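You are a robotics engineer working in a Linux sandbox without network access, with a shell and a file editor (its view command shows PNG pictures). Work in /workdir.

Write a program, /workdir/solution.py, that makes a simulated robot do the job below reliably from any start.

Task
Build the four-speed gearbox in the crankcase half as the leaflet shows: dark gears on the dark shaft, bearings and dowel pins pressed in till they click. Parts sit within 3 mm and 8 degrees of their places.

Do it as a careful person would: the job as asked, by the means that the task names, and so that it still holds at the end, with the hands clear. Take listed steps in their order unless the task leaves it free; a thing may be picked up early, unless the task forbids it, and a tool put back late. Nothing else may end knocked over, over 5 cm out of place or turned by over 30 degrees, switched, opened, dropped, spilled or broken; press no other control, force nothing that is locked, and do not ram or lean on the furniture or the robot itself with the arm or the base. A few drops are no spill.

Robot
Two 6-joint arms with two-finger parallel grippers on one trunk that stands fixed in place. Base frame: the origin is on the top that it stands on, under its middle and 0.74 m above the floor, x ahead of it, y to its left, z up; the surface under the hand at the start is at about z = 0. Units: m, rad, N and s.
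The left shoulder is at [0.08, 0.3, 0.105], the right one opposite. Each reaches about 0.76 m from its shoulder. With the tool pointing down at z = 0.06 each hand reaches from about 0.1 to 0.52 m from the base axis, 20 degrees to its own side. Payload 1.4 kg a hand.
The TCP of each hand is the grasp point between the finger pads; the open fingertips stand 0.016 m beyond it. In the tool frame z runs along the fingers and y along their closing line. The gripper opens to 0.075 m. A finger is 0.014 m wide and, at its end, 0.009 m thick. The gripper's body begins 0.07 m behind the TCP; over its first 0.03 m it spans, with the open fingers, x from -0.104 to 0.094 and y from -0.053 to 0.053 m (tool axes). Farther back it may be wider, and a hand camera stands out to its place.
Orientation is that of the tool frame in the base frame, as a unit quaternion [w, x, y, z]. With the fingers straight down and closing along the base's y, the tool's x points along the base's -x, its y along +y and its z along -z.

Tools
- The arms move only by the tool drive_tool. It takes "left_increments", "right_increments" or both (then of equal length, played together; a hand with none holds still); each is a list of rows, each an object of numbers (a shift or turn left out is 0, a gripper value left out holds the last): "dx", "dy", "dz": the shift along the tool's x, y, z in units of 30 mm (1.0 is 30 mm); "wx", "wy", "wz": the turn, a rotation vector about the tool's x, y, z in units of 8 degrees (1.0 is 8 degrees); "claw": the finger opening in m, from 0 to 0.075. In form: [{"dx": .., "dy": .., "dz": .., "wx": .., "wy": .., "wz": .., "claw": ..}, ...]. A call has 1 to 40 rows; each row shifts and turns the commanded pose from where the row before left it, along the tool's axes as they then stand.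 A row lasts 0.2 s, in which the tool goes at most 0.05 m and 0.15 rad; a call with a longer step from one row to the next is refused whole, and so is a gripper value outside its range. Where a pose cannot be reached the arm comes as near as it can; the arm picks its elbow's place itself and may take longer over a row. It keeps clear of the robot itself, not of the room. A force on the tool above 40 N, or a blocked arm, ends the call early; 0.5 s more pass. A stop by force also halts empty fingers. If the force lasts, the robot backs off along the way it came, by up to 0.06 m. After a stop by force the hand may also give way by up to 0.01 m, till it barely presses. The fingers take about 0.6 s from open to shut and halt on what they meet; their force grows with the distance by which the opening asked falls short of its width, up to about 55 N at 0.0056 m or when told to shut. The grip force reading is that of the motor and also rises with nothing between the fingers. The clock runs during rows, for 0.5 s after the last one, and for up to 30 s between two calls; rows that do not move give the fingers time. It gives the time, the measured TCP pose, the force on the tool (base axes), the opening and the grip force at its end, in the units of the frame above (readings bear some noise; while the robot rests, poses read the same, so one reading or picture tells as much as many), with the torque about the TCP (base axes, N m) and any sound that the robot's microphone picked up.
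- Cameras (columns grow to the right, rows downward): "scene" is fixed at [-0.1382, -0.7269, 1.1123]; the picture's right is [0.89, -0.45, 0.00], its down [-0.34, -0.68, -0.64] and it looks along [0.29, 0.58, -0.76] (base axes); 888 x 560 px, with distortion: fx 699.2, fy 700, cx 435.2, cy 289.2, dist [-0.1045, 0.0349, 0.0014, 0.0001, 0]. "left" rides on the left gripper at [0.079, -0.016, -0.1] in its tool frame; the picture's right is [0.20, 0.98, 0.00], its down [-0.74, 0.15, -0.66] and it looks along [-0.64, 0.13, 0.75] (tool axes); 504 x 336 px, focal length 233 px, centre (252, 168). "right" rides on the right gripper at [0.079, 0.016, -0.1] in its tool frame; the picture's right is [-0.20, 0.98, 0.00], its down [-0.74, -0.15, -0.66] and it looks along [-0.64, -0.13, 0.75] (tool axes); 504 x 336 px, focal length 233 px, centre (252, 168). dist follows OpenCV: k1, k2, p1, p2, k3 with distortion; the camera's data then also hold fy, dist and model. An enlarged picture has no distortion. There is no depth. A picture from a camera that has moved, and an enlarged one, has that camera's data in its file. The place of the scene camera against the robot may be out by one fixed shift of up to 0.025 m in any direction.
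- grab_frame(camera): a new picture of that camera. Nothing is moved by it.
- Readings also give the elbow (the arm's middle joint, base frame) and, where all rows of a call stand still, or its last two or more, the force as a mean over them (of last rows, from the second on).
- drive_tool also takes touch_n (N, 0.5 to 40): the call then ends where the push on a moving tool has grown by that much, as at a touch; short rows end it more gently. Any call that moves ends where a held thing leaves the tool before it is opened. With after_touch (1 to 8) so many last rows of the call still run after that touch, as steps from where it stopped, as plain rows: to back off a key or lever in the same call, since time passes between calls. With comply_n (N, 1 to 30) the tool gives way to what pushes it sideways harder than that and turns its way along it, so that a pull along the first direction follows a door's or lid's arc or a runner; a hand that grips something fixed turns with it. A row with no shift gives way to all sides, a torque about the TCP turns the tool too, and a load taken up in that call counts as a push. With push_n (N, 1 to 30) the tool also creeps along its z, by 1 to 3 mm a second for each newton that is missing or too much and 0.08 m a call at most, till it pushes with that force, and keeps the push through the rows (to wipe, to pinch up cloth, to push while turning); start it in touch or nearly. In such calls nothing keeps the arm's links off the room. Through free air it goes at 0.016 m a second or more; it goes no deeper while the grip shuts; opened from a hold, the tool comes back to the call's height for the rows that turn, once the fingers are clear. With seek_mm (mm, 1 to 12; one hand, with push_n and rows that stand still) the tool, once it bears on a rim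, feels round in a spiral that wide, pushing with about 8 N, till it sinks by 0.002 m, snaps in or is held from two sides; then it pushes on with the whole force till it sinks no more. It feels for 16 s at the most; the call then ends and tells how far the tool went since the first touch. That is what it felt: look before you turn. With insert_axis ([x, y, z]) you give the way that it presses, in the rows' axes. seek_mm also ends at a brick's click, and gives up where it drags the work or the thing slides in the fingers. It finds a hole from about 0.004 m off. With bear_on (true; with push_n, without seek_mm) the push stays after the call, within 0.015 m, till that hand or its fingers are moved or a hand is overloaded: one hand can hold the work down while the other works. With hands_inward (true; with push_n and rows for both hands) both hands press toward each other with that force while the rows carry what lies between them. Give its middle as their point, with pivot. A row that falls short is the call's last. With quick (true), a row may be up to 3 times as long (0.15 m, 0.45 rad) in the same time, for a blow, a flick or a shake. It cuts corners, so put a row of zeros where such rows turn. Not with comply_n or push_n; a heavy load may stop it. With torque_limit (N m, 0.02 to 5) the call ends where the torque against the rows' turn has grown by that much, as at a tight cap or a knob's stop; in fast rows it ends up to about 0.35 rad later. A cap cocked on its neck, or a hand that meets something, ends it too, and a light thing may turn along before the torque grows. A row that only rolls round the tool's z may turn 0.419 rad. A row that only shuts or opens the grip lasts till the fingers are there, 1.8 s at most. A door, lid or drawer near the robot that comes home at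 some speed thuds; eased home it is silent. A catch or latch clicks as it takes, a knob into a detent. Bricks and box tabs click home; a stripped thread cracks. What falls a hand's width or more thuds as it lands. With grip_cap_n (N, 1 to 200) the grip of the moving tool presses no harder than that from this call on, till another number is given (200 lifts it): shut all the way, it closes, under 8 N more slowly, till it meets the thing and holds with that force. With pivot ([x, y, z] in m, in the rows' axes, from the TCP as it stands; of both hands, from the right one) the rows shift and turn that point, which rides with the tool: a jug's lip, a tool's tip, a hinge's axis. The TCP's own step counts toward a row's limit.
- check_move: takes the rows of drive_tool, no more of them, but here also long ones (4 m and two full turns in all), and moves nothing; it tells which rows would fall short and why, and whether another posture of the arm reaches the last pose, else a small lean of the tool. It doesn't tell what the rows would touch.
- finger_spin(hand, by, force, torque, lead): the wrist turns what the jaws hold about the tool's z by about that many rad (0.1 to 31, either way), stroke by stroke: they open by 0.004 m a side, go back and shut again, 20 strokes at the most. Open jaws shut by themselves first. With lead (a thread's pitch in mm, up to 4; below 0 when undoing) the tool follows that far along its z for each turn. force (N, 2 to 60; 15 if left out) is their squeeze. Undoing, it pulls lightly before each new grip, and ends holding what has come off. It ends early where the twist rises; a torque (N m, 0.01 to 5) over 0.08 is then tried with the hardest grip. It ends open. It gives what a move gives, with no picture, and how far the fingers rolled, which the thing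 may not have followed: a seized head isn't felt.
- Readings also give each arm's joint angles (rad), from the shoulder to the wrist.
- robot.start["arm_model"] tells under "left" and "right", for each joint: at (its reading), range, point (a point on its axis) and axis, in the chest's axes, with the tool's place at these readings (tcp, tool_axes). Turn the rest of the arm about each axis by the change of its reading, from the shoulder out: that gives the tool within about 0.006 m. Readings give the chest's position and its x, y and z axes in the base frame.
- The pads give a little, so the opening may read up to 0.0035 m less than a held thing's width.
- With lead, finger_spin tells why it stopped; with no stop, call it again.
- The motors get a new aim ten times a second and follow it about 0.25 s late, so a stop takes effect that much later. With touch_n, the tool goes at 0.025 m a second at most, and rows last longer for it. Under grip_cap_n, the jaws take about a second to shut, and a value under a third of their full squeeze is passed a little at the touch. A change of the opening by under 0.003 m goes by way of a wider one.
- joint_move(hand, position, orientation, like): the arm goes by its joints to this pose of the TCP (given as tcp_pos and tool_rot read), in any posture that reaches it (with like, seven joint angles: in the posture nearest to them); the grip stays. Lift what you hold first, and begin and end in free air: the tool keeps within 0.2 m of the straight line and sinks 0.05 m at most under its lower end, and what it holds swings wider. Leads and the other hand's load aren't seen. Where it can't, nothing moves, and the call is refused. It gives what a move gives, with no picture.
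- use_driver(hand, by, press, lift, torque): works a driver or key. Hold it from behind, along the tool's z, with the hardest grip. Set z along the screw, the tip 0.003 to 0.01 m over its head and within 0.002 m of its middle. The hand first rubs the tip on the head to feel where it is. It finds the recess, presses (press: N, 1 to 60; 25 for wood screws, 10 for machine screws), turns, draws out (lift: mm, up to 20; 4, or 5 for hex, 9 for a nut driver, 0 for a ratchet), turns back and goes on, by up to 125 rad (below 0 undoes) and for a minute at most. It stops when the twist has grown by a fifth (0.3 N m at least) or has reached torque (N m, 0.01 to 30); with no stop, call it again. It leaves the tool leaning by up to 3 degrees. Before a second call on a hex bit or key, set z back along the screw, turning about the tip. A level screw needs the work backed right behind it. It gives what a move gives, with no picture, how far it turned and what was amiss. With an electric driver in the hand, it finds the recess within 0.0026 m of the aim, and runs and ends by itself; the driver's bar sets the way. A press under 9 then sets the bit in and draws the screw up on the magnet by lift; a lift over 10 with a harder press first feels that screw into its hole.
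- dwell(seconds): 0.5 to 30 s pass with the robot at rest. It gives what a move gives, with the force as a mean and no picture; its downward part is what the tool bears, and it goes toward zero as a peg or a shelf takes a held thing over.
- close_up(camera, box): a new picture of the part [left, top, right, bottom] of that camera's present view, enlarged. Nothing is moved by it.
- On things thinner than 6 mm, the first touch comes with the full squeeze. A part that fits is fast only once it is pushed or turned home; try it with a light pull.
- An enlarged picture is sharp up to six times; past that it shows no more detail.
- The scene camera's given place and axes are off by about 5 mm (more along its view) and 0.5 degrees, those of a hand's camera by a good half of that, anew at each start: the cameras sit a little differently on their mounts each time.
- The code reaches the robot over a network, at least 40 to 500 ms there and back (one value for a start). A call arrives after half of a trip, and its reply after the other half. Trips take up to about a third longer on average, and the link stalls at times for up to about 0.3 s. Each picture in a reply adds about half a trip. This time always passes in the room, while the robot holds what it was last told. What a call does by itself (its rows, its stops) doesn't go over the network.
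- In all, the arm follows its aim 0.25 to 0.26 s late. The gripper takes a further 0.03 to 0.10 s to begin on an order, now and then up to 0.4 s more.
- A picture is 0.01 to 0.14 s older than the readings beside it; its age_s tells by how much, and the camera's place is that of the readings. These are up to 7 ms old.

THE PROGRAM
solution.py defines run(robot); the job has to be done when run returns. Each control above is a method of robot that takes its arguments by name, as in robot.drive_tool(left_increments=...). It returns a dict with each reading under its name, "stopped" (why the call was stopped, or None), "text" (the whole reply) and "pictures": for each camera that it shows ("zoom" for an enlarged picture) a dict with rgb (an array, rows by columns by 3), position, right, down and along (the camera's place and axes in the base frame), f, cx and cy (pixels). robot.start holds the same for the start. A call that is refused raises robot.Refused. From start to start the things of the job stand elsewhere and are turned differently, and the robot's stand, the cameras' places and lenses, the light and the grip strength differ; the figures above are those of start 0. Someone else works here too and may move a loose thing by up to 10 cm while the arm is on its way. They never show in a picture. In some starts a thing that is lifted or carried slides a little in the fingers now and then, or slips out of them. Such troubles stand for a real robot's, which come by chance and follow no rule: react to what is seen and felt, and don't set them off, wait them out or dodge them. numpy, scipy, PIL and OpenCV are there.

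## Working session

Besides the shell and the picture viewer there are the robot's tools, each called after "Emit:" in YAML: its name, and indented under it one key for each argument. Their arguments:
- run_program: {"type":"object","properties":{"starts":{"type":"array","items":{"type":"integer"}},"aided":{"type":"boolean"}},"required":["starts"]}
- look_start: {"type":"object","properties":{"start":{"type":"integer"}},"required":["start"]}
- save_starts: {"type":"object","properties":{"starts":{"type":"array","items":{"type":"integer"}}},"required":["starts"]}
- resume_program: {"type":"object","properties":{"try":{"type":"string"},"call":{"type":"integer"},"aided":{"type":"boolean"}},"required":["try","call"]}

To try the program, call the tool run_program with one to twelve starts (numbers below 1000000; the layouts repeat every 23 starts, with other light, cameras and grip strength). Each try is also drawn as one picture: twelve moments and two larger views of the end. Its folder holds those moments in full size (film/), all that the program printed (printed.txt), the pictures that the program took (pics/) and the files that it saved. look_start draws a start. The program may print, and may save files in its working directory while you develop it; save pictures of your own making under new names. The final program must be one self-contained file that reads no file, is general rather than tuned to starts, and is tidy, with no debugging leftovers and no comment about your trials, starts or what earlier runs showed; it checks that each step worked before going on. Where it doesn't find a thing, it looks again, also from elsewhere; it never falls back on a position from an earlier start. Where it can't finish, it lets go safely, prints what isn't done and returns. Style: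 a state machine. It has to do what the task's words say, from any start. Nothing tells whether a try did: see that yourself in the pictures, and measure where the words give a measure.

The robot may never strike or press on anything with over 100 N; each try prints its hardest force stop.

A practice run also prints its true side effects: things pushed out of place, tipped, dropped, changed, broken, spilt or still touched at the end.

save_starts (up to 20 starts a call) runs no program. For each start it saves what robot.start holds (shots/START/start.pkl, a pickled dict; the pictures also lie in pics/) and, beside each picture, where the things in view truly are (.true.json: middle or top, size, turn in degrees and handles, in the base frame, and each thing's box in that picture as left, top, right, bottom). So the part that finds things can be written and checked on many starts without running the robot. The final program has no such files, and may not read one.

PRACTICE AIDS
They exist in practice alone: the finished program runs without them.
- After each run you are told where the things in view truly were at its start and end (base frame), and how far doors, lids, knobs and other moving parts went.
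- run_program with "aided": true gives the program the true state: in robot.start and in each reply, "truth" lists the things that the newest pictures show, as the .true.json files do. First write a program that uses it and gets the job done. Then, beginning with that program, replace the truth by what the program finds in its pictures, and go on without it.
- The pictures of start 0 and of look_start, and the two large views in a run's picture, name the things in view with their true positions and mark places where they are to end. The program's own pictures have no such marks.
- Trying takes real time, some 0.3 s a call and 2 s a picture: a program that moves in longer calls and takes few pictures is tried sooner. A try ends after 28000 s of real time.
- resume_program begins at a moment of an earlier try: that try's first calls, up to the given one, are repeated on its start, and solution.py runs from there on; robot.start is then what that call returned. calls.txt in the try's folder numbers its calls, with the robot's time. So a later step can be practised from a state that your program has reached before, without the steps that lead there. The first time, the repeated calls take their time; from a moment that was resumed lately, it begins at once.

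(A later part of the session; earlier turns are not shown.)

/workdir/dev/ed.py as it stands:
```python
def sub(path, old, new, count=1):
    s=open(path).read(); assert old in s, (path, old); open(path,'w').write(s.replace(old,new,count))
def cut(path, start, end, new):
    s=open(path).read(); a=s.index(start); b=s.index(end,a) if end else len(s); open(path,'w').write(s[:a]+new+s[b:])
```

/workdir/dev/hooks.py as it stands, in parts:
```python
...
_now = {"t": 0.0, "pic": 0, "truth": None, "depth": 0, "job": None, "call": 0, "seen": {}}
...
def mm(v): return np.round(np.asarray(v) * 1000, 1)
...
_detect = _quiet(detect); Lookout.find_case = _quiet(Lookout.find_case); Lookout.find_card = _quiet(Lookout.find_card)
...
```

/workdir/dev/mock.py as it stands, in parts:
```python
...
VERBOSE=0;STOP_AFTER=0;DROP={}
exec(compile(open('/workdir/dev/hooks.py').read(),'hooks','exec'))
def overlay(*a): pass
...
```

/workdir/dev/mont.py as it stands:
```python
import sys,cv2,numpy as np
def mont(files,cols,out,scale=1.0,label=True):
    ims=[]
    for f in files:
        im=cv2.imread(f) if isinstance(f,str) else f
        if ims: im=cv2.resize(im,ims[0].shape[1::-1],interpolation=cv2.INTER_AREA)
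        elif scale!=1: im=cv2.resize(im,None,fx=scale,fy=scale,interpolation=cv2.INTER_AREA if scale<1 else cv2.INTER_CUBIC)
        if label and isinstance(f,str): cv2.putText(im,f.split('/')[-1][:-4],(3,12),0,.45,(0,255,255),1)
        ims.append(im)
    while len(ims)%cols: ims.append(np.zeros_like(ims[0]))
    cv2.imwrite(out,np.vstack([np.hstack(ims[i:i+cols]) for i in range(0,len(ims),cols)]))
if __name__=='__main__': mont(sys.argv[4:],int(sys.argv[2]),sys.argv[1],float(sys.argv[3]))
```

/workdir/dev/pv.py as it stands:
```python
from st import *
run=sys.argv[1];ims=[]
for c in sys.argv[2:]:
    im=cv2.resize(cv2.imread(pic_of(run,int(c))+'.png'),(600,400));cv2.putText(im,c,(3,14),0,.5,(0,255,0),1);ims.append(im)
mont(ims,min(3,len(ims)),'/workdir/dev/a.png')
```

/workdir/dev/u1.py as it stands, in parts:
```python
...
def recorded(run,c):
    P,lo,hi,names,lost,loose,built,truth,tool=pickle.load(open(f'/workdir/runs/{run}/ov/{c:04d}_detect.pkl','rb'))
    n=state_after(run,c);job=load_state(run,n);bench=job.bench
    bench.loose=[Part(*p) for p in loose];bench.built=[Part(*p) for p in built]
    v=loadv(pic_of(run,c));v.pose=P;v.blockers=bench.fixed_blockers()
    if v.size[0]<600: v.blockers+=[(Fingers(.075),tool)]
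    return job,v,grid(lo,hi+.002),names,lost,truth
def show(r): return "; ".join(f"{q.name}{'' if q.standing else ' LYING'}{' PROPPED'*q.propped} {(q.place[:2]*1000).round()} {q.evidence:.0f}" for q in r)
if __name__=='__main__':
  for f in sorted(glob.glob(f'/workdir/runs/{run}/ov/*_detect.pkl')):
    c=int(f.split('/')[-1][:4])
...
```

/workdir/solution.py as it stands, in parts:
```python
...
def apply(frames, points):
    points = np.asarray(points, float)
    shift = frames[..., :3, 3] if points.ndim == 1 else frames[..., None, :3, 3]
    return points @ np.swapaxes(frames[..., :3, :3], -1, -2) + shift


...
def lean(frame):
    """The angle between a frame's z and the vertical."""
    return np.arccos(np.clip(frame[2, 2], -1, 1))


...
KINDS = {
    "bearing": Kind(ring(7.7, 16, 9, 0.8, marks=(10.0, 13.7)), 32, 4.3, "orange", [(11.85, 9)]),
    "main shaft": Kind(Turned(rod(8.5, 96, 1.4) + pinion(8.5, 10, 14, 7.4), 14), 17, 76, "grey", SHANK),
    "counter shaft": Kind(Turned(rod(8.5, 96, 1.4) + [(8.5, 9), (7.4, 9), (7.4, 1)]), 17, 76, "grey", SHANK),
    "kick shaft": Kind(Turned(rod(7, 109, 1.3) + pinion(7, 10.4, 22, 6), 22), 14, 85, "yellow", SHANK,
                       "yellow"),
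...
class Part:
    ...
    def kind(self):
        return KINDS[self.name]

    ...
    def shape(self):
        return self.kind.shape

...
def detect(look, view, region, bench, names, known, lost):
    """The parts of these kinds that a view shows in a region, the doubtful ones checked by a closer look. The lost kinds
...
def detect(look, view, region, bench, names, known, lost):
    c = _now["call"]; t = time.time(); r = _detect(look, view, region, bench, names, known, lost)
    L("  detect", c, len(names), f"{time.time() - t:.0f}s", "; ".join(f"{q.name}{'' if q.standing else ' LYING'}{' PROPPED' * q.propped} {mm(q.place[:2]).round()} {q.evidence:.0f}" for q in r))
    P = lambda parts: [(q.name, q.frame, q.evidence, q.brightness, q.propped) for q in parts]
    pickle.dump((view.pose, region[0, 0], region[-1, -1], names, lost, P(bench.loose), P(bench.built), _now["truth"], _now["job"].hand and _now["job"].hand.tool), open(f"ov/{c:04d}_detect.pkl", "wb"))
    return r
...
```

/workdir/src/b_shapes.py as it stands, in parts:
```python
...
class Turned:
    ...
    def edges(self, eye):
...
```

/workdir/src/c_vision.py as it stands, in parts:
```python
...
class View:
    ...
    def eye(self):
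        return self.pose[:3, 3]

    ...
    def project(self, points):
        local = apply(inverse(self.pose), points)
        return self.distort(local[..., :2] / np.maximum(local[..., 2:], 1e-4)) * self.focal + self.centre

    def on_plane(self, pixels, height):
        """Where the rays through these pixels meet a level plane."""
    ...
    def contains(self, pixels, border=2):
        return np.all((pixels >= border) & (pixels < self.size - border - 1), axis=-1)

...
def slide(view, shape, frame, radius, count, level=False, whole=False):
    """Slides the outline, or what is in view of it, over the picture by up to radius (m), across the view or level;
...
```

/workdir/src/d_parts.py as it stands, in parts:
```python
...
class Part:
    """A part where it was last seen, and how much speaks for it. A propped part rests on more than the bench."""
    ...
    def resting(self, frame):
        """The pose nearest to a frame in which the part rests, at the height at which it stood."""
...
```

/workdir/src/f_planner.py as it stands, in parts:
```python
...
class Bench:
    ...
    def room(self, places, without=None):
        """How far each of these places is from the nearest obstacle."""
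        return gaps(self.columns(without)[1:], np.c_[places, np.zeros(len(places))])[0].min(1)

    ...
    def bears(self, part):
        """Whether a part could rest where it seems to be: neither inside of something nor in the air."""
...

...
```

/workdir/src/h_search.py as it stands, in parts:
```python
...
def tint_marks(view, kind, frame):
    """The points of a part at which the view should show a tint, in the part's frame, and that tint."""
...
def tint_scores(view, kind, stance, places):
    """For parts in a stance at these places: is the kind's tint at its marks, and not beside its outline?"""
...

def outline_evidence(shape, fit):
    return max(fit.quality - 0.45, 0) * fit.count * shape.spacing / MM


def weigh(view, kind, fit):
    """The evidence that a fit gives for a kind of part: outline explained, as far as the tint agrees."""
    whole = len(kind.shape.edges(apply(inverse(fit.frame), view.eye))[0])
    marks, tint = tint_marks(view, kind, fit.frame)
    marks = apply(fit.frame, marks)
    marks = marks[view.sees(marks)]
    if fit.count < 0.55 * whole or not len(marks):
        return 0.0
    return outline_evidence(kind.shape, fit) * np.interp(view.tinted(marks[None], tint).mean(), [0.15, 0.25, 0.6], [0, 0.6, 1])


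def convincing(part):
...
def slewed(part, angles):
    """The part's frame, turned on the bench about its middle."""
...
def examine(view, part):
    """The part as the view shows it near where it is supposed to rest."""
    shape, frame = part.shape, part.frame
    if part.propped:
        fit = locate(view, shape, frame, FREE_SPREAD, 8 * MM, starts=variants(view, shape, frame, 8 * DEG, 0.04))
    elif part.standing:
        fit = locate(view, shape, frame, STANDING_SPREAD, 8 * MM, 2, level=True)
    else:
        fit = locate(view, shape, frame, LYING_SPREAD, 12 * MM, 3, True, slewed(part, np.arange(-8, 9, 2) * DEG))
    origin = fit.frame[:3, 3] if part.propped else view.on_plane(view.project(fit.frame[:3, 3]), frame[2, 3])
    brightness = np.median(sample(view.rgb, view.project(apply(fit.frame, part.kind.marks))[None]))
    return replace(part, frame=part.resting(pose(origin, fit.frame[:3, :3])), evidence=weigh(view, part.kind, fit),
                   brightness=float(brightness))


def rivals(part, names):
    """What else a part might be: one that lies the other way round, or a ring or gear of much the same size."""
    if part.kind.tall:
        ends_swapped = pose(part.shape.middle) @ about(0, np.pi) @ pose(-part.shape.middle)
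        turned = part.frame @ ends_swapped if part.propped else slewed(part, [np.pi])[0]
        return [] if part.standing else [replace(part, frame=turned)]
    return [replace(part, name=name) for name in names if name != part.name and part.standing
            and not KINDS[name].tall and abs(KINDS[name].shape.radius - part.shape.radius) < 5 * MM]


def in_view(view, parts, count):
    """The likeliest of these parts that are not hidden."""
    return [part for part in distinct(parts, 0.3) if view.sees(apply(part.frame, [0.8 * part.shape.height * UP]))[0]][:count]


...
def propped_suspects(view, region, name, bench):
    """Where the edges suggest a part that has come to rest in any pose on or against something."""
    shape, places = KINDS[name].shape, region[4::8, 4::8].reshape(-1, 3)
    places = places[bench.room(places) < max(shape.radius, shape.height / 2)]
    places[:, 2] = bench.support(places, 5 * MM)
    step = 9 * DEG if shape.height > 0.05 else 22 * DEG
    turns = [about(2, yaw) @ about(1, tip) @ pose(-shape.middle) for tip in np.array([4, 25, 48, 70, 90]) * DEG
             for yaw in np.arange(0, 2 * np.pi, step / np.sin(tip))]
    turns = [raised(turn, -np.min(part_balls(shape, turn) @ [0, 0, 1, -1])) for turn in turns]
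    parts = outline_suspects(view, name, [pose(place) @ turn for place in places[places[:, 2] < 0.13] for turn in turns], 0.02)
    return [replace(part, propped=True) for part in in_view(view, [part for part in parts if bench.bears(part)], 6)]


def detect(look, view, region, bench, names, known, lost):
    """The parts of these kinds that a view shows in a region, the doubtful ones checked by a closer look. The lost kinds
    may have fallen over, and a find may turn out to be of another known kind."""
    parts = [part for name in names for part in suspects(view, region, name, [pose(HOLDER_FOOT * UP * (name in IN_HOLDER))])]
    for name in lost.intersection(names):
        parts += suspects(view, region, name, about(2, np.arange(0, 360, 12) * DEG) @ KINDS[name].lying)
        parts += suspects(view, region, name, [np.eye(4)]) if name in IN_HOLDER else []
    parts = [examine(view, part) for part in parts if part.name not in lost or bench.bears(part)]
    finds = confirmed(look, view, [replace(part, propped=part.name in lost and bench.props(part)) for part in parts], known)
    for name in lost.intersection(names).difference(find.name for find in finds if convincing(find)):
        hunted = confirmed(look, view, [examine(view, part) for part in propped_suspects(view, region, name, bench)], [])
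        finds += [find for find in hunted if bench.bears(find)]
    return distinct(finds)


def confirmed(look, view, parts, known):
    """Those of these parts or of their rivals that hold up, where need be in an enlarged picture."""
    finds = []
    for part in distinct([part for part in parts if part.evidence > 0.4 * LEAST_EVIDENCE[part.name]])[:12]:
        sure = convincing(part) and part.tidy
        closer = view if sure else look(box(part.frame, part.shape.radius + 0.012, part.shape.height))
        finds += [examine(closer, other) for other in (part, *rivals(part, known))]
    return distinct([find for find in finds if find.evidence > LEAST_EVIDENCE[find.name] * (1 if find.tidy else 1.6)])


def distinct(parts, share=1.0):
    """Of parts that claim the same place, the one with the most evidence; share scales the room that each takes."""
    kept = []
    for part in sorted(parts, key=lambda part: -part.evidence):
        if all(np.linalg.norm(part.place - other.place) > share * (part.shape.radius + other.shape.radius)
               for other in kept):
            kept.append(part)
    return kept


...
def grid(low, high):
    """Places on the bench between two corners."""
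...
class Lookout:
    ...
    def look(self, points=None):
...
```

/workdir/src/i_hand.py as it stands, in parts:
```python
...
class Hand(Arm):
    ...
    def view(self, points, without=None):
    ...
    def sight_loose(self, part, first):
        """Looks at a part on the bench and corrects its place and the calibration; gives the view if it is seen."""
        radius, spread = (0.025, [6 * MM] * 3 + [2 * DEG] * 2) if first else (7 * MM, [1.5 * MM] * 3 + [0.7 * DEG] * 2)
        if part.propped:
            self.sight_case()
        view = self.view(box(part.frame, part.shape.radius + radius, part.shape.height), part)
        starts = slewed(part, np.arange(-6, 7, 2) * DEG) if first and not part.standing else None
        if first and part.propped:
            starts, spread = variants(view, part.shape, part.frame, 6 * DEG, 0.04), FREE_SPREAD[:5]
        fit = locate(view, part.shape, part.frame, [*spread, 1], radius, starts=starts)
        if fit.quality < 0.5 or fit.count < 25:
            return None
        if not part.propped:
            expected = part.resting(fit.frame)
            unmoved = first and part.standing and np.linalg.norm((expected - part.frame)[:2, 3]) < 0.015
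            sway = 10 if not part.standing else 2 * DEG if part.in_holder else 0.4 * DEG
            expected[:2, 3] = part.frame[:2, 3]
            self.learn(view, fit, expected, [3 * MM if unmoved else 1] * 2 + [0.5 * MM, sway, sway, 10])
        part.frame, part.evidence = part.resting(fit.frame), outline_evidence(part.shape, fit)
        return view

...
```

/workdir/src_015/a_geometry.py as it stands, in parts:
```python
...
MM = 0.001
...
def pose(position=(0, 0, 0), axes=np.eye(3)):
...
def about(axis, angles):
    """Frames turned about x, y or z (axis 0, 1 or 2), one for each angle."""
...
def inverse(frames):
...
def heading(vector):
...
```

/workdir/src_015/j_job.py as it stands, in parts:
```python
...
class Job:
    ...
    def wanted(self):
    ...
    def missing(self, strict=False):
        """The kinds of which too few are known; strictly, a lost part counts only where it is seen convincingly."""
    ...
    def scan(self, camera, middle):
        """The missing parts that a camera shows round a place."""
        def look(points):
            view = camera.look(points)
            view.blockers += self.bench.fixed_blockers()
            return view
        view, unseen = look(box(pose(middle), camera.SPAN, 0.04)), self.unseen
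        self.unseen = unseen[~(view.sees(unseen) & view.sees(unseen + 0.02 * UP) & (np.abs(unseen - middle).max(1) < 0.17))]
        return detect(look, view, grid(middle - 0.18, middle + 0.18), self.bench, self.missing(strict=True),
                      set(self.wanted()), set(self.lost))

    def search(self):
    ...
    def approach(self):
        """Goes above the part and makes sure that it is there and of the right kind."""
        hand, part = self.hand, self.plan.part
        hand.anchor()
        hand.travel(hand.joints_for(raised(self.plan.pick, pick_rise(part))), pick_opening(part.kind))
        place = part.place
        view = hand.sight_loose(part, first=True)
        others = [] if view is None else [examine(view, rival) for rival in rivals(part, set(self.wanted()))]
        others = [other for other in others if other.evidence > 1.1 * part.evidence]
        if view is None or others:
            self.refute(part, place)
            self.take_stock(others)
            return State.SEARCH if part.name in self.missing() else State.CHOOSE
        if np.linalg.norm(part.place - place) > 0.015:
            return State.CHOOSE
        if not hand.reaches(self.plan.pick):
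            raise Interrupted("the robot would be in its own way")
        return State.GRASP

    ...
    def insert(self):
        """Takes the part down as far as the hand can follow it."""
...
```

```bash
cd /workdir; for r in 015_start0 015_start2 015_start6 015_start8; do echo == $r; grep -h -E " detect |  lost |TEST DROP" runs/$r/log.txt | awk 'NR>6' | cut -c1-200 | head -42; done
```

```text
== 015_start0
  14  135.3   detect 14 5 27s spacer ring [ 263. -233.] 129
  17  135.3   detect 15 5 33s spacer ring [242. 200.] 87; spacer ring [253. 338.] 70
  21  135.3   detect 18 5 44s spacer ring [253. 338.] 60; spacer ring [336. 448.] 55; spacer ring [240. 460.] 43
  22  135.3   detect 22 5 23s 
  24  135.3   detect 23 5 31s spacer ring [451. 336.] 52
  27  135.3   detect 25 5 41s red dark gear [509. 430.] 117; spacer ring [336. 448.] 56
  31  184.8   detect 30 5 33s spacer ring [ 263. -233.] 129; bronze bush [ 216. -131.] 63
  33  184.8   detect 32 5 30s spacer ring [242. 200.] 85
  37  184.8   detect 34 5 37s spacer ring [253. 338.] 64; spacer ring [336. 448.] 54; spacer ring [240. 460.] 47
  38  184.8   detect 38 5 21s 
  39  184.8   detect 39 5 18s 
  42  184.8   detect 40 5 22s red dark gear [509. 430.] 117; spacer ring [336. 448.] 54
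  51  234.7   detect 48 5 23s bearing [298.  -8.] 187; bearing [274. -83.] 186; spacer ring [ 222. -129.] 122; spacer ring [196. -30.] 110; spacer ring [ 268. -233.] 100
  59  263.5   detect 59 3 3s 
  65  272.2   detect 61 3 21s red bright gear [221.  63.] 154; kick shaft [148. -29.] 133; bronze bush [ 147. -132.] 98; bronze bush [ 220. -144.] 88
  67  283.3   detect 67 1 2s 
  69  287.1   detect 69 1 1s 
  71  291.0   detect 71 1 1s 
  73  295.8   detect 73 1 2s 
  77  304.6   detect 76 1 8s bronze bush [ 146. -125.] 91; bronze bush [ 217. -137.] 73
  80  316.5   detect 80 1 3s 
  83  328.2   detect 83 1 1s bronze bush [ 218. -135.] 117; bronze bush [ 147. -123.] 91
  85  332.6   detect 85 1 1s 
  89  342.1   detect 88 1 6s spacer ring [332. 448.] 76
  91  347.3   detect 91 1 2s 
  93  352.9   detect 93 1 3s 
  95  357.8   detect 95 1 3s 
  97  362.6   detect 97 1 2s 
 100  367.4   detect 99 1 7s bronze bush [ 149. -126.] 89
 104  379.8   detect 103 1 3s bronze bush [ 211. -146.] 78
 106  384.7   detect 106 1 1s 
 109  393.9   detect 109 1 2s 
 111  397.7   detect 111 1 3s 
 113  402.6   detect 113 1 1s 
 115  410.6   detect 115 1 1s 
 118  424.9   detect 118 1 5s bronze bush [ 146. -118.] 110; bronze bush [ 219. -130.] 107
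 122  440.8   detect 122 1 2s 
 137  473.7   TEST DROP [340.5  49.1  79.4]
 147  485.1   detect 145 2 39s bearing PROPPED [323.  28.] 164; bronze bush [ 218. -130.] 111; bearing [271. -83.] 103
 147  485.1   lost bearing ['[ 252. -108.    5.] tilt 0']
 195  583.5   TEST DROP [374.3 112.1  80.7]
 208  595.7   detect 203 2 112s bearing PROPPED [375. 114.] 187
== 015_start2
  20  144.8   detect 20 3 27s bronze bush [ 222. -408.] 88
  21  144.8   detect 21 3 21s bearing [ 236. -193.] 110; bronze bush [ 222. -408.] 94
  24  144.8   detect 22 3 30s spacer ring [320. -58.] 52; red dark gear [291. 101.] 49
  25  144.8   detect 25 3 25s dowel pin [ 540. -479.] 34
  26  144.8   detect 26 3 19s dowel pin [ 540. -479.] 35
  29  144.8   detect 27 3 21s red dark gear [381. -86.] 120; spacer ring [453. -82.] 71
  32  183.2   detect 32 3 18s bronze bush [ 222. -408.] 89
  33  183.2   detect 33 3 22s bearing [ 236. -193.] 105; bronze bush [ 222. -408.] 94
  35  183.2   detect 34 3 13s spacer ring [320. -58.] 52
  36  183.2   detect 36 3 20s dowel pin [ 540. -479.] 34
  37  183.2   detect 37 3 13s dowel pin [ 540. -479.] 34
  40  183.2   detect 38 3 25s red dark gear [381. -86.] 121; spacer ring [453. -82.] 72
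  46  223.3   detect 46 3 6s bearing [ 250. -575.] 100; dowel pin [ 174. -628.] 38
  49  229.3   detect 48 1 3s bronze bush [ 228. -404.] 114; bronze bush [ 120. -404.] 95
 105  323.1   TEST DROP [ 316.6 -244.3   79.3]
 117  334.6   detect 113 1 100s bearing PROPPED [ 328. -235.] 105; bearing LYING PROPPED [ 264. -256.] 59
 117  334.6   lost bearing ['[ 338. -251.   36.] tilt 155']
 185  482.3   TEST DROP [ 398.9 -327.    78.7]
 195  492.1   detect 193 1 326s 
 201  531.8   detect 197 1 409s 
 208  584.0   detect 203 1 189s main shaft LYING PROPPED [ 492. -318.] 63
 212  636.7   detect 210 1 310s 
 218  706.9   detect 214 1 297s 
 222  716.0   detect 220 1 280s main shaft LYING PROPPED [ 486. -186.] 59
 222  716.0   lost main shaft ['[ 383. -278.   41.] tilt 82']
 225  764.8   detect 224 1 237s 
 230  801.9   detect 227 1 251s main shaft [ 436. -493.] 58
 234  852.8   detect 232 1 213s 
 238  891.2   detect 236 1 201s 
 241  929.5   detect 240 1 174s main shaft LYING PROPPED [ 490. -206.] 64
 247  966.6   detect 243 1 197s 
 247  966.6   lost main shaft ['[ 383. -278.   41.] tilt 82']
 255 1022.6   detect 253 1 120s 
 258 1060.8   detect 257 1 130s 
 263 1098.8   detect 260 1 131s main shaft PROPPED [490. -56.] 59
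 267 1139.1   detect 265 1 162s 
 272 1179.2   detect 269 1 190s main shaft LYING PROPPED [ 481. -180.] 58
 278 1222.8   detect 274 1 206s main shaft LYING PROPPED [ 481. -181.] 57
 278 1222.8   lost main shaft ['[ 383. -278.   41.] tilt 82']
 300 1305.8   detect 298 1 113s 
 304 1344.8   detect 302 1 127s 
 308 1385.8   detect 306 1 124s 
== 015_start6
  35  180.1   TEST DROP [ 354.8 -289.2   79.9]
  44  191.1   detect 43 1 32s bearing [ 361. -475.] 94
  51  201.7   detect 46 1 124s bearing PROPPED [ 360. -477.] 199; bearing PROPPED [ 356. -280.] 122
  51  201.7   lost bearing ['[ 334. -273.   35.] tilt 18']
 199  479.1   TEST DROP [ 456.3 -244.9  114.3]
 207  489.9   detect 207 1 88s 
 211  522.8   detect 209 1 39s white bright gear LYING PROPPED [ 317. -285.] 152; white bright gear LYING PROPPED [ 559. -387.] 73
 211  522.8   lost white bright gear ['[ 449. -234.   48.] tilt 90']
 219  551.3   detect 217 1 116s white bright gear LYING PROPPED [ 289. -336.] 142
 219  551.3   lost white bright gear ['[ 449. -234.   48.] tilt 90']
 239  634.3   detect 238 1 86s white bright gear LYING PROPPED [ 288. -321.] 148
 239  634.3   lost white bright gear ['[ 449. -234.   48.] tilt 90']
 246  686.0   detect 245 1 109s white bright gear LYING PROPPED [ 289. -329.] 145
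 251  717.5   detect 248 1 140s 
 257  760.5   detect 253 1 65s white bright gear LYING PROPPED [ 379. -185.] 142
 257  760.5   lost white bright gear ['[ 449. -234.   48.] tilt 90']
 263  808.0   detect 263 1 49s 
 267  834.9   detect 265 1 100s 
 270  871.9   detect 269 1 124s 
 273  906.1   detect 272 1 85s 
 278  935.8   detect 275 1 131s white bright gear LYING PROPPED [ 300. -337.] 117
 278  935.8   lost white bright gear ['[ 449. -234.   48.] tilt 90']
 286  990.6   detect 284 1 66s 
 291 1015.5   detect 288 1 73s 
 295 1047.6   detect 293 1 91s white bright gear LYING PROPPED [ 402. -185.] 144
 295 1047.6   lost white bright gear ['[ 449. -234.   48.] tilt 90']
 301 1100.0   detect 301 1 64s 
 305 1128.6   detect 303 1 96s white bright gear LYING PROPPED [ 317. -223.] 84
 309 1167.7   detect 307 1 94s 
 311 1203.1   detect 311 1 98s 
 316 1236.6   detect 313 1 131s white bright gear LYING PROPPED [ 300. -337.] 118
 316 1236.6   lost white bright gear ['[ 449. -234.   48.] tilt 90']
 323 1290.8   detect 322 1 73s white bright gear LYING PROPPED [ 306. -318.] 142
 323 1290.8   lost white bright gear ['[ 449. -234.   48.] tilt 90']
 332 1337.3   detect 329 1 92s white bright gear LYING PROPPED [ 302. -364.] 135; white bright gear LYING PROPPED [ 318. -278.] 122; white bright gear LYING PROPPED [ 303. -213.] 59
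 332 1337.3   lost white bright gear ['[ 449. -234.   48.] tilt 90']
== 015_start8
  16  141.4   detect 16 1 5s 
  17  141.4   detect 17 1 12s blue dark gear [ 113. -113.] 159
  18  141.4   detect 18 1 11s blue dark gear [ 113. -113.] 205
  19  141.4   detect 19 1 5s 
  20  141.4   detect 20 1 8s 
  21  141.4   detect 21 1 5s 
  24  158.1   detect 24 1 5s 
  25  158.1   detect 25 1 5s blue dark gear [ 113. -113.] 160
  26  158.1   detect 26 1 7s blue dark gear [ 113. -113.] 202
  27  158.1   detect 27 1 3s 
  28  158.1   detect 28 1 6s 
  29  158.1   detect 29 1 5s 
  35  179.5   detect 35 1 5s 
  37  183.1   detect 37 1 2s 
  45  202.6   detect 45 1 3s 
  47  205.8   detect 47 1 3s 
  49  210.9   detect 49 1 4s 
  51  217.5   detect 51 1 7s blue dark gear [ 107. -108.] 186
  53  224.3   detect 53 1 2s 
  55  228.0   detect 55 1 4s 
  57  231.7   detect 57 1 2s 
  60  238.1   detect 59 1 6s blue dark gear [ 110. -109.] 206
  62  242.0   detect 62 1 2s 
  64  245.5   detect 64 1 2s 
  66  251.2   detect 66 1 1s 
  68  255.5   detect 68 1 3s 
  70  260.5   detect 70 1 2s 
  72  263.6   detect 72 1 3s 
  74  266.9   detect 74 1 1s 
  77  271.1   detect 76 1 5s blue bright gear [352. 128.] 225
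 643 1109.1   detect 642 1 25s dowel pin PROPPED [ 277. -329.] 32
 643 1109.1   lost dowel pin []
 659 1157.1   detect 656 1 69s dowel pin PROPPED [ 277. -328.] 29
 667 1178.9   detect 661 1 73s 
 673 1203.8   detect 669 1 85s 
 680 1230.3   detect 675 1 94s dowel pin PROPPED [ 275. -329.] 25
 688 1260.7   detect 682 1 69s dowel pin PROPPED [ 275. -332.] 23; dowel pin LYING PROPPED [ 369. -290.] 21
 695 1287.3   detect 690 1 65s dowel pin LYING PROPPED [ 475. -406.] 24; dowel pin LYING PROPPED [ 461. -390.] 24; dowel pin PROPPED [ 277. -328.] 22
 695 1287.3   lost dowel pin []
 722 1356.2   detect 716 1 72s dowel pin PROPPED [ 277. -329.] 28
 728 1382.0   detect 724 1 61s 
 736 1406.2   detect 730 1 78s dowel pin PROPPED [ 278. -330.] 20
```

```bash
cd /workdir/dev; cat > u2.py <<'EOF'
from u1 import *
import solution as S
CASES={'015_start0':[(145,None),(203,None),(365,(466,262)),(373,(466,262)),(380,(466,262))],
'015_start2':[(113,(338,-251)),(193,(383,-278)),(197,(383,-278)),(203,(383,-278)),(220,(383,-278))],
'015_start6':[(46,(334,-273)),(207,(449,-234)),(209,(449,-234)),(217,(449,-234)),(253,(449,-234))],
'015_start8':[(642,(276,-331)),(690,(276,-331))]}
sel=sys.argv[1:]
for run,cs in CASES.items():
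  for c,true in cs:
    if sel and run[4:] not in sel and str(c) not in sel: continue
    job,v,region,names,lost,truth=recorded(run,c);log=[]
    g=detect.__globals__ if '_detect' not in detect.__globals__ else detect.__globals__
    w0=g['weigh']
    def w(view,kind,fit):
        e=w0(view,kind,fit);log.append((e,next(n for n,k in KINDS.items() if k is kind),apply(fit.frame,kind.shape.middle),lean(fit.frame),fit.quality,fit.weakest,fit.count));return e
    g['weigh']=w;t=time.time()
    r=detect(lambda p:v,v,region,job.bench,names,set(KINDS),lost);g['weigh']=w0
    print('==',run,c,names,true,f'{time.time()-t:.0f}s ->',show(r))
    seen=[]
    for e,n,p,l,q,wk,cnt in sorted(log,key=lambda x:-x[0]):
        if any(np.linalg.norm(p-s)<.004 for s in seen) or len(seen)>3: continue
        seen.append(p);print(f"     {n} {(p*1000).round()} lean {np.degrees(l):.0f} e{e:.0f} q{q:.2f} w{wk:.2f} n{cnt}",'TRUE' if true and np.hypot(*(p[:2]*1000-true))<20 else '')
EOF
head -20 common.py; (python3 u2.py start0 start8 > o1.txt 2>&1 &) ; python3 u2.py start2 start6 > o2.txt 2>&1; cat o1.txt o2.txt
```

```text
import sys,pickle,json,glob,time
sys.path.insert(0,'/workdir/dev')
for _f in sorted(glob.glob('/workdir/src/*.py')): exec(compile(open(_f).read(),_f,'exec'))
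np.set_printoptions(precision=2,suppress=True,linewidth=170)
from mont import mont
def loadp(path):
    j=json.load(open(path+'.json'));j['rgb']=cv2.imread(path+'.png')[...,::-1].copy();return j
def loadv(path): return View(loadp(path))
def draw(v,F,P,up=1,col=(255,0,255),im=None):
    if im is None: im=cv2.resize(np.clip(v.rgb[...,::-1],0,255).astype(np.uint8),None,fx=up,fy=up,interpolation=cv2.INTER_CUBIC)
    for u in (v.project(apply(F,P))+.5)*up-.5:
        if abs(u).max()<5000: cv2.circle(im,(int(u[0]*8),int(u[1]*8)),6,col,-1,cv2.LINE_AA,3)
    return im
TRUE={'shaft bearing':'bearing','dark main shaft':'main shaft','bright counter shaft':'counter shaft','kick starter shaft':'kick shaft','white-ringed bright gear':'white bright gear',
'red-ringed bright gear':'red bright gear','red-ringed dark gear':'red dark gear','yellow-ringed bright gear':'yellow bright gear','yellow-ringed dark gear':'yellow dark gear',
'blue-ringed bright gear':'blue bright gear','blue-ringed dark gear':'blue dark gear','spacer ring':'spacer ring','bronze bush':'bronze bush','shift drum':'shift drum','dowel pin':'dowel pin'}
def mm(v): return np.round(np.asarray(v)*1000,1)
Traceback (most recent call last):
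  File "/workdir/dev/u2.py", line 1, in <module>
    from u1 import *
  File "/workdir/dev/u1.py", line 4, in <module>
    run=sys.argv[1];a,b=int(sys.argv[2]),int(sys.argv[3]);prof=cProfile.Profile() if 'prof' in sys.argv else None
                        ~~~^^^^^^^^^^^^^
ValueError: invalid literal for int() with base 10: 'start8'
Traceback (most recent call last):
  File "/workdir/dev/u2.py", line 1, in <module>
    from u1 import *
  File "/workdir/dev/u1.py", line 4, in <module>
    run=sys.argv[1];a,b=int(sys.argv[2]),int(sys.argv[3]);prof=cProfile.Profile() if 'prof' in sys.argv else None
                        ~~~^^^^^^^^^^^^^
ValueError: invalid literal for int() with base 10: 'start6'
```

```bash
cd /workdir/dev; python3 - <<'EOF'
s=open('u1.py').read()
l="run=sys.argv[1];a,b=int(sys.argv[2]),int(sys.argv[3]);prof=cProfile.Profile() if 'prof' in sys.argv else None\n"
s=s.replace(l,'').replace("if __name__=='__main__':\n","if __name__=='__main__':\n  "+l)
open('u1.py','w').write(s)
s=open('u2.py').read().replace("import solution as S\n","")
open('u2.py','w').write(s)
EOF
(python3 u2.py start0 start8 > o1.txt 2>&1 &) ; python3 u2.py start2 start6 > o2.txt 2>&1; cat o1.txt o2.txt
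```

```text
== 015_start0 145 ['bearing', 'bronze bush'] None 9s -> bearing [271. -83.] 103; bronze bush [ 218. -130.] 77
     bearing [271. -84.   4.] lean 0 e103 q0.67 w0.56 n238 
     bronze bush [ 218. -130.    7.] lean 0 e77 q0.71 w0.67 n146 
     bronze bush [ 218. -126.   10.] lean 0 e73 q0.70 w0.65 n148 
     bearing [271. -81.  13.] lean 91 e19 q0.49 w0.40 n244 
== 015_start0 203 ['bearing', 'bronze bush'] None 30s -> bearing PROPPED [376. 114.] 160
     bearing [376. 114.  37.] lean 3 e160 q0.78 w0.76 n239 
     bearing [377. 168.  34.] lean 5 e139 q0.78 w0.76 n211 
     bearing [369. 118.  45.] lean 6 e138 q0.74 w0.73 n236 
     bearing [362. 172.  53.] lean 8 e125 q0.71 w0.69 n238 
== 015_start0 365 ['white bright gear', 'bronze bush'] (466, 262) 13s -> white bright gear LYING PROPPED [328. 242.] 123
     white bright gear [328. 242.  31.] lean 90 e123 q0.78 w0.04 n187 
     white bright gear [444. 237.  30.] lean 91 e33 q0.74 w0.24 n56 
     white bright gear [486. 285.  11.] lean 0 e0 q0.38 w0.28 n334 
     white bright gear [488. 316.   4.] lean 0 e0 q0.11 w0.07 n239 
== 015_start0 373 ['white bright gear', 'bronze bush'] (466, 262) 10s -> white bright gear LYING PROPPED [345. 245.] 135
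     white bright gear [345. 245.  31.] lean 94 e135 q0.73 w0.02 n242 
     white bright gear [483. 285.   8.] lean 0 e0 q0.23 w0.20 n325 
     white bright gear [416. 254.  10.] lean 0 e0 q0.07 w0.04 n255 
     white bright gear [384. 257.   9.] lean 0 e0 q0.08 w0.02 n275 
== 015_start0 380 ['white bright gear', 'bronze bush'] (466, 262) 39s -> 
     white bright gear [288. 198.  40.] lean 55 e38 q0.54 w0.04 n204 
     white bright gear [289. 136.  53.] lean 48 e24 q0.51 w0.25 n191 
     white bright gear [293. 113.  45.] lean 54 e23 q0.63 w0.11 n62 
     white bright gear [294. 162.  49.] lean 49 e22 q0.53 w0.12 n218 
== 015_start8 642 ['dowel pin'] (276, -331) 25s -> dowel pin PROPPED [ 277. -329.] 25
     dowel pin [ 275. -328.   13.] lean 0 e26 q0.67 w0.63 n120 TRUE
     dowel pin [ 277. -329.    9.] lean 1 e25 q0.66 w0.61 n120 TRUE
     dowel pin [ 415. -380.   30.] lean 23 e11 q0.56 w0.40 n105 
     dowel pin [ 273. -338.   13.] lean 0 e0 q0.22 w0.18 n120 TRUE
== 015_start8 690 ['dowel pin'] (276, -331) 26s -> dowel pin LYING PROPPED [ 466. -397.] 25; dowel pin LYING PROPPED [ 478. -411.] 25; dowel pin PROPPED [ 276. -328.] 20
     dowel pin [ 479. -412.    4.] lean 90 e26 q0.75 w0.32 n87 
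     dowel pin [ 466. -397.   19.] lean 90 e25 q0.74 w0.31 n87 
     dowel pin [ 275. -321.   18.] lean 0 e21 q0.63 w0.60 n117 TRUE
     dowel pin [ 391. -255.  102.] lean 6 e21 q0.69 w0.64 n89 
== 015_start2 113 ['bearing'] (338, -251) 27s -> bearing PROPPED [ 325. -236.] 97
     bearing [ 325. -236.   39.] lean 19 e97 q0.74 w0.69 n170 TRUE
     bearing [ 330. -282.   46.] lean 88 e36 q0.77 w0.58 n56 
     bearing [ 326. -281.   49.] lean 89 e34 q0.76 w0.57 n54 
     bearing [ 326. -236.   35.] lean 105 e21 q0.69 w0.58 n43 TRUE
== 015_start2 193 ['main shaft'] (383, -278) 98s -> 
     main shaft [ 424. -307.   31.] lean 93 e40 q0.59 w0.44 n148 
     main shaft [ 419. -319.   32.] lean 89 e38 q0.56 w0.30 n180 
     main shaft [ 391. -366.   43.] lean 67 e21 q0.51 w0.21 n167 
     main shaft [ 345. -498.   60.] lean 0 e0 q0.10 w0.05 n225 
== 015_start2 197 ['main shaft'] (383, -278) 85s -> main shaft [ 439. -494.] 43
     main shaft [ 446. -495.   48.] lean 0 e51 q0.58 w0.27 n198 
     main shaft [ 440. -494.   52.] lean 0 e43 q0.56 w0.24 n199 
     main shaft [ 448. -496.   57.] lean 18 e37 q0.55 w0.16 n192 
     main shaft [ 431. -493.   59.] lean 0 e34 q0.54 w0.23 n198 
== 015_start2 203 ['main shaft'] (383, -278) 93s -> 
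     main shaft [ 350. -341.   53.] lean 84 e42 q0.63 w0.36 n115 
     main shaft [ 402. -395.   18.] lean 84 e24 q0.55 w0.31 n123 
     main shaft [ 403. -402.   10.] lean 93 e18 q0.53 w0.24 n118 
     main shaft [ 348. -334.   64.] lean 90 e8 q0.48 w0.18 n163 
== 015_start2 220 ['main shaft'] (383, -278) 88s -> 
     main shaft [ 286. -196.   34.] lean 83 e40 q0.53 w0.46 n243 
     main shaft [ 403. -225.   52.] lean 78 e38 q0.60 w0.33 n126 
     main shaft [ 327. -231.   60.] lean 68 e7 q0.47 w0.18 n202 
     main shaft [ 411. -408.    6.] lean 94 e0 q0.54 w0.25 n109 
== 015_start6 46 ['bearing'] (334, -273) 22s -> bearing PROPPED [ 360. -478.] 221; bearing PROPPED [ 356. -279.] 101
     bearing [ 360. -478.    4.] lean 0 e221 q0.89 w0.86 n253 
     bearing [ 356. -279.   32.] lean 13 e101 q0.74 w0.70 n176 
     bearing [ 388. -463.   28.] lean 55 e68 q0.82 w0.06 n92 
     bearing [ 510. -464.   14.] lean 90 e45 q0.73 w0.00 n81 
== 015_start6 207 ['white bright gear'] (449, -234) 29s -> 
     white bright gear [ 473. -414.    5.] lean 0 e0 q0.14 w0.07 n141 
     white bright gear [ 546. -240.   10.] lean 0 e0 q0.22 w0.21 n282 
     white bright gear [ 510. -213.    5.] lean 0 e0 q0.14 w0.09 n284 
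     white bright gear [ 500. -350.    8.] lean 0 e0 q0.05 w0.02 n93 
== 015_start6 209 ['white bright gear'] (449, -234) 33s -> 
     white bright gear [ 561. -420.   26.] lean 48 e30 q0.55 w0.36 n151 
     white bright gear [ 322. -328.   31.] lean 91 e22 q0.66 w0.25 n51 
     white bright gear [ 476. -220.   53.] lean 46 e20 q0.62 w0.14 n60 
     white bright gear [ 326. -338.   50.] lean 89 e8 q0.57 w0.09 n36 
== 015_start6 217 ['white bright gear'] (449, -234) 29s -> white bright gear LYING PROPPED [ 289. -336.] 162
     white bright gear [ 290. -336.   42.] lean 50 e165 q0.79 w0.04 n240 
     white bright gear [ 300. -387.   24.] lean 52 e52 q0.57 w0.22 n209 
     white bright gear [ 302. -241.   48.] lean 50 e10 q0.54 w0.25 n52 
     white bright gear [ 308. -297.   12.] lean 0 e0 q0.11 w0.03 n249 
== 015_start6 253 ['white bright gear'] (449, -234) 32s -> 
     white bright gear [ 368. -376.   47.] lean 47 e116 q0.76 w0.19 n190 
     white bright gear [ 296. -317.   49.] lean 75 e40 q0.87 w0.12 n79 
     white bright gear [ 110. -380.   10.] lean 0 e0 q0.12 w0.08 n186 
     white bright gear [ 438. -427.    7.] lean 0 e0 q0.18 w0.07 n200 
```

```bash
cd /workdir; cat > /tmp/e1.py <<'EOF'
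import sys; sys.path.insert(0,'/workdir/dev')
from ed import *
H='src/h_search.py'
sub(H,'''def outline_evidence(shape, fit):
    return max(fit.quality - 0.45, 0) * fit.count * shape.spacing / MM


def weigh(view, kind, fit):
    """The evidence that a fit gives for a kind of part: outline explained, as far as the tint agrees."""
    whole = len(kind.shape.edges(apply(inverse(fit.frame), view.eye))[0])
    marks, tint = tint_marks(view, kind, fit.frame)
''','''def outline_evidence(part, fit):
    """The length of outline that a fit explains. For a fallen part it counts only if edges of all directions agree."""
    length = max(fit.quality - 0.45, 0) * fit.count * part.shape.spacing / MM
    return length if part.tidy else length * np.interp(fit.weakest, [0.2, 0.5], [0, 0.8 if part.propped else 0.9])


def weigh(view, part, fit):
    """The evidence that a fit gives for a part: outline explained, as far as the tint agrees."""
    whole = len(part.shape.edges(apply(inverse(fit.frame), view.eye))[0])
    marks, tint = tint_marks(view, part.kind, fit.frame)
''')
sub(H,"return outline_evidence(kind.shape, fit) * np","return outline_evidence(part, fit) * np")
sub(H,"evidence=weigh(view, part.kind, fit),","evidence=weigh(view, part, fit),")
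cut(H,'def rivals(part, names):','def in_view(','''def grounded(view, part):
    """The part as it would rest on the bare bench, in the same line of sight."""
    rest = Part(part.name, np.eye(4)).resting(part.frame)
    middle = apply(rest, part.shape.middle)
    seen = view.on_plane(view.project(apply(part.frame, part.shape.middle)), middle[2])
    return Part(part.name, pose(seen - middle) @ rest)


def rivals(view, part, names):
    """What else a part might be: one on the bare bench, one that lies the other way round, or a ring or gear of much
    the same size."""
    others = [grounded(view, part)] if part.propped else []
    if part.kind.tall and not part.standing:
        ends_swapped = pose(part.shape.middle) @ about(0, np.pi) @ pose(-part.shape.middle)
        others.append(replace(part, frame=part.frame @ ends_swapped if part.propped else slewed(part, [np.pi])[0]))
    return others + [replace(part, name=name) for name in names if name != part.name and part.standing
                     and not (part.kind.tall or KINDS[name].tall) and abs(KINDS[name].shape.radius - part.shape.radius) < 5 * MM]


''')
sub(H,"*rivals(part, known))]","*rivals(view, part, known))]")
sub(H,"(1 if find.tidy else 1.6)","(1 if find.tidy else 1.3)")
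sub(H,'''def detect(look, view, region, bench, names, known, lost):
    """The parts of these kinds that a view shows in a region, the doubtful ones checked by a closer look. The lost kinds
    may have fallen over, and a find may turn out to be of another known kind."""''','''def detect(look, view, region, bench, names, known, lost, hunted):
    """The parts of these kinds that a view shows in a region, the doubtful ones checked by a closer look. A find may turn
    out to be of another known kind. The lost kinds may have fallen over, and the hunted ones onto something."""''')
sub(H,'''    for name in lost.intersection(names).difference(find.name for find in finds if convincing(find)):
        hunted = confirmed(look, view, [examine(view, part) for part in propped_suspects(view, region, name, bench)], [])
        finds += [find for find in hunted if bench.bears(find)]
''','''    for name in hunted.intersection(names).difference(find.name for find in finds if convincing(find)):
        parts = [examine(view, part) for part in propped_suspects(view, region, name, bench)]
        finds += [find for find in confirmed(look, view, parts, []) if bench.bears(find)]
''')
sub(H,'''    places = places[bench.room(places) < max(shape.radius, shape.height / 2)]
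''','''    central = np.linalg.norm(places - places.mean(0), axis=1) < 0.135
    places = places[central & (bench.room(places) < max(shape.radius, shape.height / 2))]
''')
sub(H,'''    kept = []
    for part in sorted(parts, key=lambda part: -part.evidence):
        if all(np.linalg.norm(part.place - other.place) > share * (part.shape.radius + other.shape.radius)
               for other in kept):
            kept.append(part)
    return kept
''','''    parts = sorted(parts, key=lambda part: -part.evidence)
    places, radii, kept = np.array([part.place for part in parts]), np.array([part.shape.radius for part in parts]), []
    for index in range(len(parts)):
        if np.all(np.linalg.norm(places[kept] - places[index], axis=1) > share * (radii[kept] + radii[index])):
            kept.append(index)
    return [parts[index] for index in kept]
''')
I='src/i_hand.py'
sub(I,"outline_evidence(part.shape, fit)","outline_evidence(part, fit)")
J='src/j_job.py'
sub(J,"rivals(part, set(self.wanted()))","rivals(view, part, set(self.wanted()))")
sub(J,'''        return detect(look, view, grid(middle - 0.18, middle + 0.18), self.bench, self.missing(strict=True),
                      set(self.wanted()), set(self.lost))
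''','''        hunted = {name for name, clue in self.lost.items()
                  if camera is not self.lookout and clue is not None and np.linalg.norm(clue - middle) < 0.25}
        return detect(look, view, grid(middle - 0.18, middle + 0.18), self.bench, self.missing(strict=True),
                      set(self.wanted()), set(self.lost), hunted)
''')
sub('dev/hooks.py',"def detect(look, view, region, bench, names, known, lost):\n    c = _now[\"call\"]; t = time.time(); r = _detect(look, view, region, bench, names, known, lost)","def detect(look, view, region, bench, names, known, lost, hunted):\n    c = _now[\"call\"]; t = time.time(); r = _detect(look, view, region, bench, names, known, lost, hunted)")
sub('dev/u1.py',"set(KINDS),lost)","set(KINDS),lost,lost)")
sub('dev/u2.py',"set(KINDS),lost)","set(KINDS),lost,lost)")
sub('dev/u2.py',"def w(view,kind,fit):\n        e=w0(view,kind,fit);","def w(view,part,fit):\n        kind=part.kind;e=w0(view,part,fit);")
EOF
python3 /tmp/e1.py; grep -n "detect" dev/mock.py; cd dev; (python3 u2.py start0 start8 > o1.txt 2>&1 &) ; python3 u2.py 113 46 207 209 217 253 193 > o2.txt 2>&1; cat o1.txt o2.txt | grep -E "==|Error|line"; python3 pv.py 015_start2 193 197 203
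```

```text
25:Lookout.find_case=fc;Lookout.find_card=fk;detect=lambda l,v,g,b,names,k,lost:[p for p in P if p.name in names];rivals=lambda *a:[]
== 015_start0 145 ['bearing', 'bronze bush'] None 7s -> bearing [271. -83.] 103; bronze bush [ 218. -130.] 77
== 015_start0 203 ['bearing', 'bronze bush'] None 23s -> bearing PROPPED [376. 114.] 128
== 015_start0 365 ['white bright gear', 'bronze bush'] (466, 262) 34s -> 
== 015_start0 373 ['white bright gear', 'bronze bush'] (466, 262) 43s -> 
== 015_start0 380 ['white bright gear', 'bronze bush'] (466, 262) 44s -> 
== 015_start8 642 ['dowel pin'] (276, -331) 31s -> dowel pin [ 276. -329.] 25
== 015_start8 690 ['dowel pin'] (276, -331) 40s -> dowel pin [ 276. -326.] 17
== 015_start2 113 ['bearing'] (338, -251) 20s -> bearing PROPPED [ 325. -236.] 78
== 015_start2 193 ['main shaft'] (383, -278) 75s -> 
== 015_start6 46 ['bearing'] (334, -273) 32s -> bearing PROPPED [ 356. -279.] 81
== 015_start6 207 ['white bright gear'] (449, -234) 56s -> 
== 015_start6 209 ['white bright gear'] (449, -234) 51s -> 
== 015_start6 217 ['white bright gear'] (449, -234) 35s -> 
== 015_start6 253 ['white bright gear'] (449, -234) 29s -> 
```

View /workdir/dev/a.png

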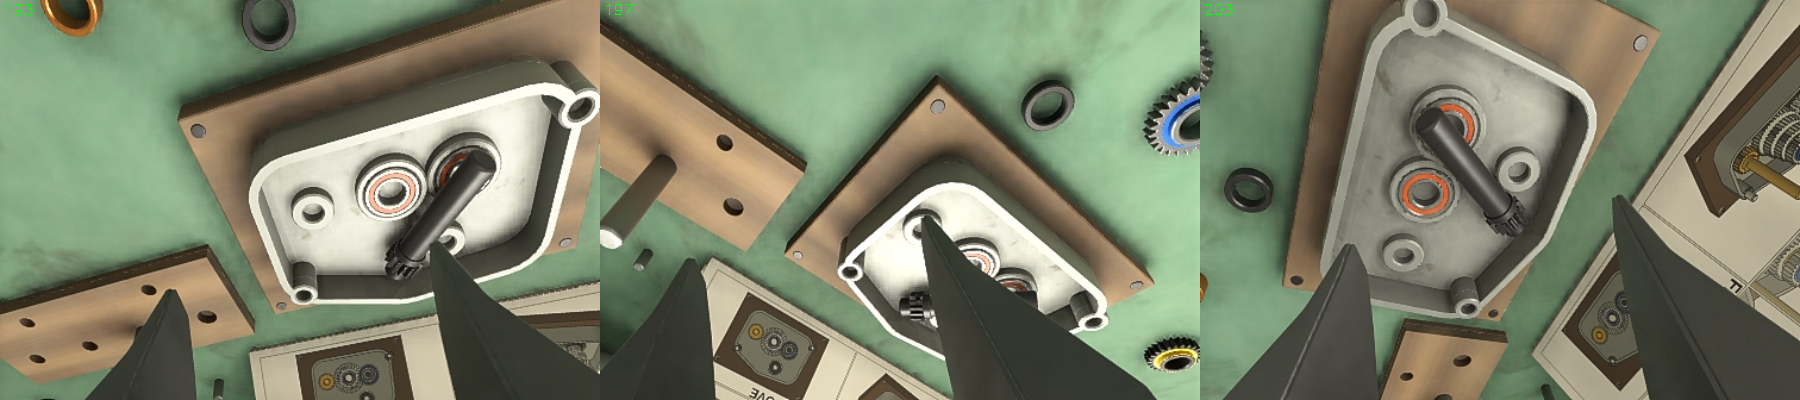

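```bash
cd /workdir/dev; cat > u3.py <<'EOF'
from u1 import *
run,c=sys.argv[1],int(sys.argv[2]);true=np.array(eval(sys.argv[3]))/1000
job,v,region,names,lost,truth=recorded(run,c);bench=job.bench;name=names[0]
g=detect.__globals__
o0=g['outline_suspects'];keep={}
def o(view,name,anchors,radius):
    kind=KINDS[name]
    t=time.time()
    hits=[hit for anchor in anchors if view.contains(view.project(apply(anchor, kind.shape.middle)), -30) for hit in slide(view, kind.shape, anchor, radius, 2, level=True, whole=True)]
    hits.sort(key=lambda h:-h[0]);print(len(anchors),'anchors',f'{time.time()-t:.0f}s')
    n=0
    for i,(s,f) in enumerate(hits):
        p=apply(f,kind.shape.middle)
        near=np.hypot(*(p-true)[:2])<.015
        if i<8 or (near and n<6):
            n+=near;P=Part(name,f);print(i,f'{s:.3f}',mm(p),'lean',round(np.degrees(lean(f))),'head',round(np.degrees(heading(f[:3,2]))),'tint',tint_scores(view,kind,f,np.zeros((1,3)))[0].round(2),bench.bears(P),'TRUE'*int(near))
    return [Part(name, frame, score * (0.3 + tint_scores(view, kind, frame, np.zeros((1, 3)))[0])) for score, frame in hits[:150]]
g['outline_suspects']=o
for p in propped_suspects(v,region,name,bench):
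    e=examine(v,p);print('sus',mm(apply(p.frame,p.shape.middle)),round(np.degrees(lean(p.frame))),round(p.evidence,2),'->',mm(apply(e.frame,p.shape.middle)),round(np.degrees(lean(e.frame))),round(e.evidence))
EOF
(python3 u3.py 015_start2 193 383,-278,41 > o1.txt &); python3 u3.py 015_start2 203 383,-278,41; sleep 3; cat o1.txt;  python3 pv.py 015_start0 145 365 373
```

```text
7296 anchors 50s
0 0.574 [ 338.2 -253.4   80.7] lean 25 head 128 tint 0.0 False 
1 0.480 [ 331.5 -256.    80.7] lean 25 head 106 tint 0.0 False 
2 0.467 [ 335.1 -256.3   80.7] lean 25 head 106 tint 0.0 False 
3 0.463 [ 339.  -220.5   80.7] lean 25 head 128 tint 0.0 False 
4 0.409 [ 331.4 -249.7   80.7] lean 25 head 106 tint 0.0 False 
5 0.386 [ 306.1 -263.6   62.8] lean 90 head 0 tint 0.31 True 
6 0.380 [ 303.9 -258.4   62.8] lean 90 head -9 tint 0.11 True 
7 0.372 [ 339.3 -249.5   71.8] lean 48 head 97 tint 0.16 True 
25 0.334 [ 371.2 -285.2   46.8] lean 90 head -135 tint 0.05 True TRUE
129 0.291 [ 380.4 -278.4   59.4] lean 70 head -92 tint 0.03 True TRUE
147 0.288 [ 382.  -280.4   59.4] lean 70 head -92 tint 0.08 True TRUE
168 0.284 [ 388.3 -281.3   59.4] lean 70 head -101 tint 0.12 True TRUE
295 0.265 [ 388.  -280.5   59.4] lean 70 head -101 tint 0.11 True TRUE
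324 0.262 [ 374.2 -286.4   50.4] lean 70 head 144 tint 0.06 True TRUE
sus [ 306.1 -263.6   62.8] 90 0.24 -> [ 305.5 -265.7   57. ] 94 0
sus [ 385.6 -392.3   30.8] 90 0.22 -> [ 377.4 -402.3   34.6] 92 0
sus [ 412.3 -292.4   50.4] 70 0.21 -> [ 411.2 -296.7   53.5] 69 0
sus [ 313.5 -231.2   46.8] 90 0.19 -> [ 310.7 -231.8   44.2] 91 0
sus [ 295.7 -270.6   62.8] 90 0.18 -> [ 296.6 -273.5   61.3] 93 0
sus [ 350.  -342.9   46.8] 90 0.18 -> [ 350.3 -341.1   52.6] 84 18
7296 anchors 51s
0 0.392 [ 304.9 -312.9   62.8] lean 90 head 54 tint 0.0 True 
1 0.390 [ 315.5 -316.8   62.8] lean 90 head 72 tint 0.08 True 
2 0.378 [ 314.2 -320.7   62.8] lean 90 head 72 tint 0.14 True 
3 0.376 [ 308.9 -315.6   62.8] lean 90 head 63 tint 0.0 True 
4 0.365 [ 300.  -302.8   75.4] lean 70 head 0 tint 0.08 False 
5 0.361 [ 309.  -317.4   62.8] lean 90 head 63 tint 0.07 True 
6 0.361 [ 299.9 -304.9   75.4] lean 70 head 0 tint 0.14 False 
7 0.359 [ 371.3 -286.4   50.4] lean 70 head 172 tint 0.05 True TRUE
159 0.289 [ 397.  -282.6   62.8] lean 48 head 170 tint 0.42 True TRUE
361 0.267 [ 376.3 -289.2   62.8] lean 48 head -178 tint 0.0 True TRUE
742 0.245 [ 374.5 -275.    46.8] lean 90 head 144 tint 0.01 True TRUE
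745 0.245 [ 388.4 -283.1   71.8] lean 48 head -178 tint 0.15 True TRUE
758 0.244 [ 385.8 -287.7   62.8] lean 48 head -178 tint 0.0 True TRUE
sus [ 392.2 -365.8   43.4] 70 0.21 -> [ 391.1 -366.    42.9] 67 0
sus [ 420.4 -320.6   30.8] 90 0.21 -> [ 419.1 -319.5   31.9] 89 10
sus [ 423.4 -310.5   30.8] 90 0.21 -> [ 424.1 -306.7   31.4] 93 25
sus [ 413.5 -328.1   62.8] 48 0.18 -> [ 425.6 -327.4   60.3] 54 0
sus [ 428.9 -329.6   55.8] 48 0.17 -> [ 434.6 -324.7   54.4] 48 0
sus [ 434.2 -322.2   55.8] 48 0.17 -> [ 429.9 -327.6   62.9] 47 0
```

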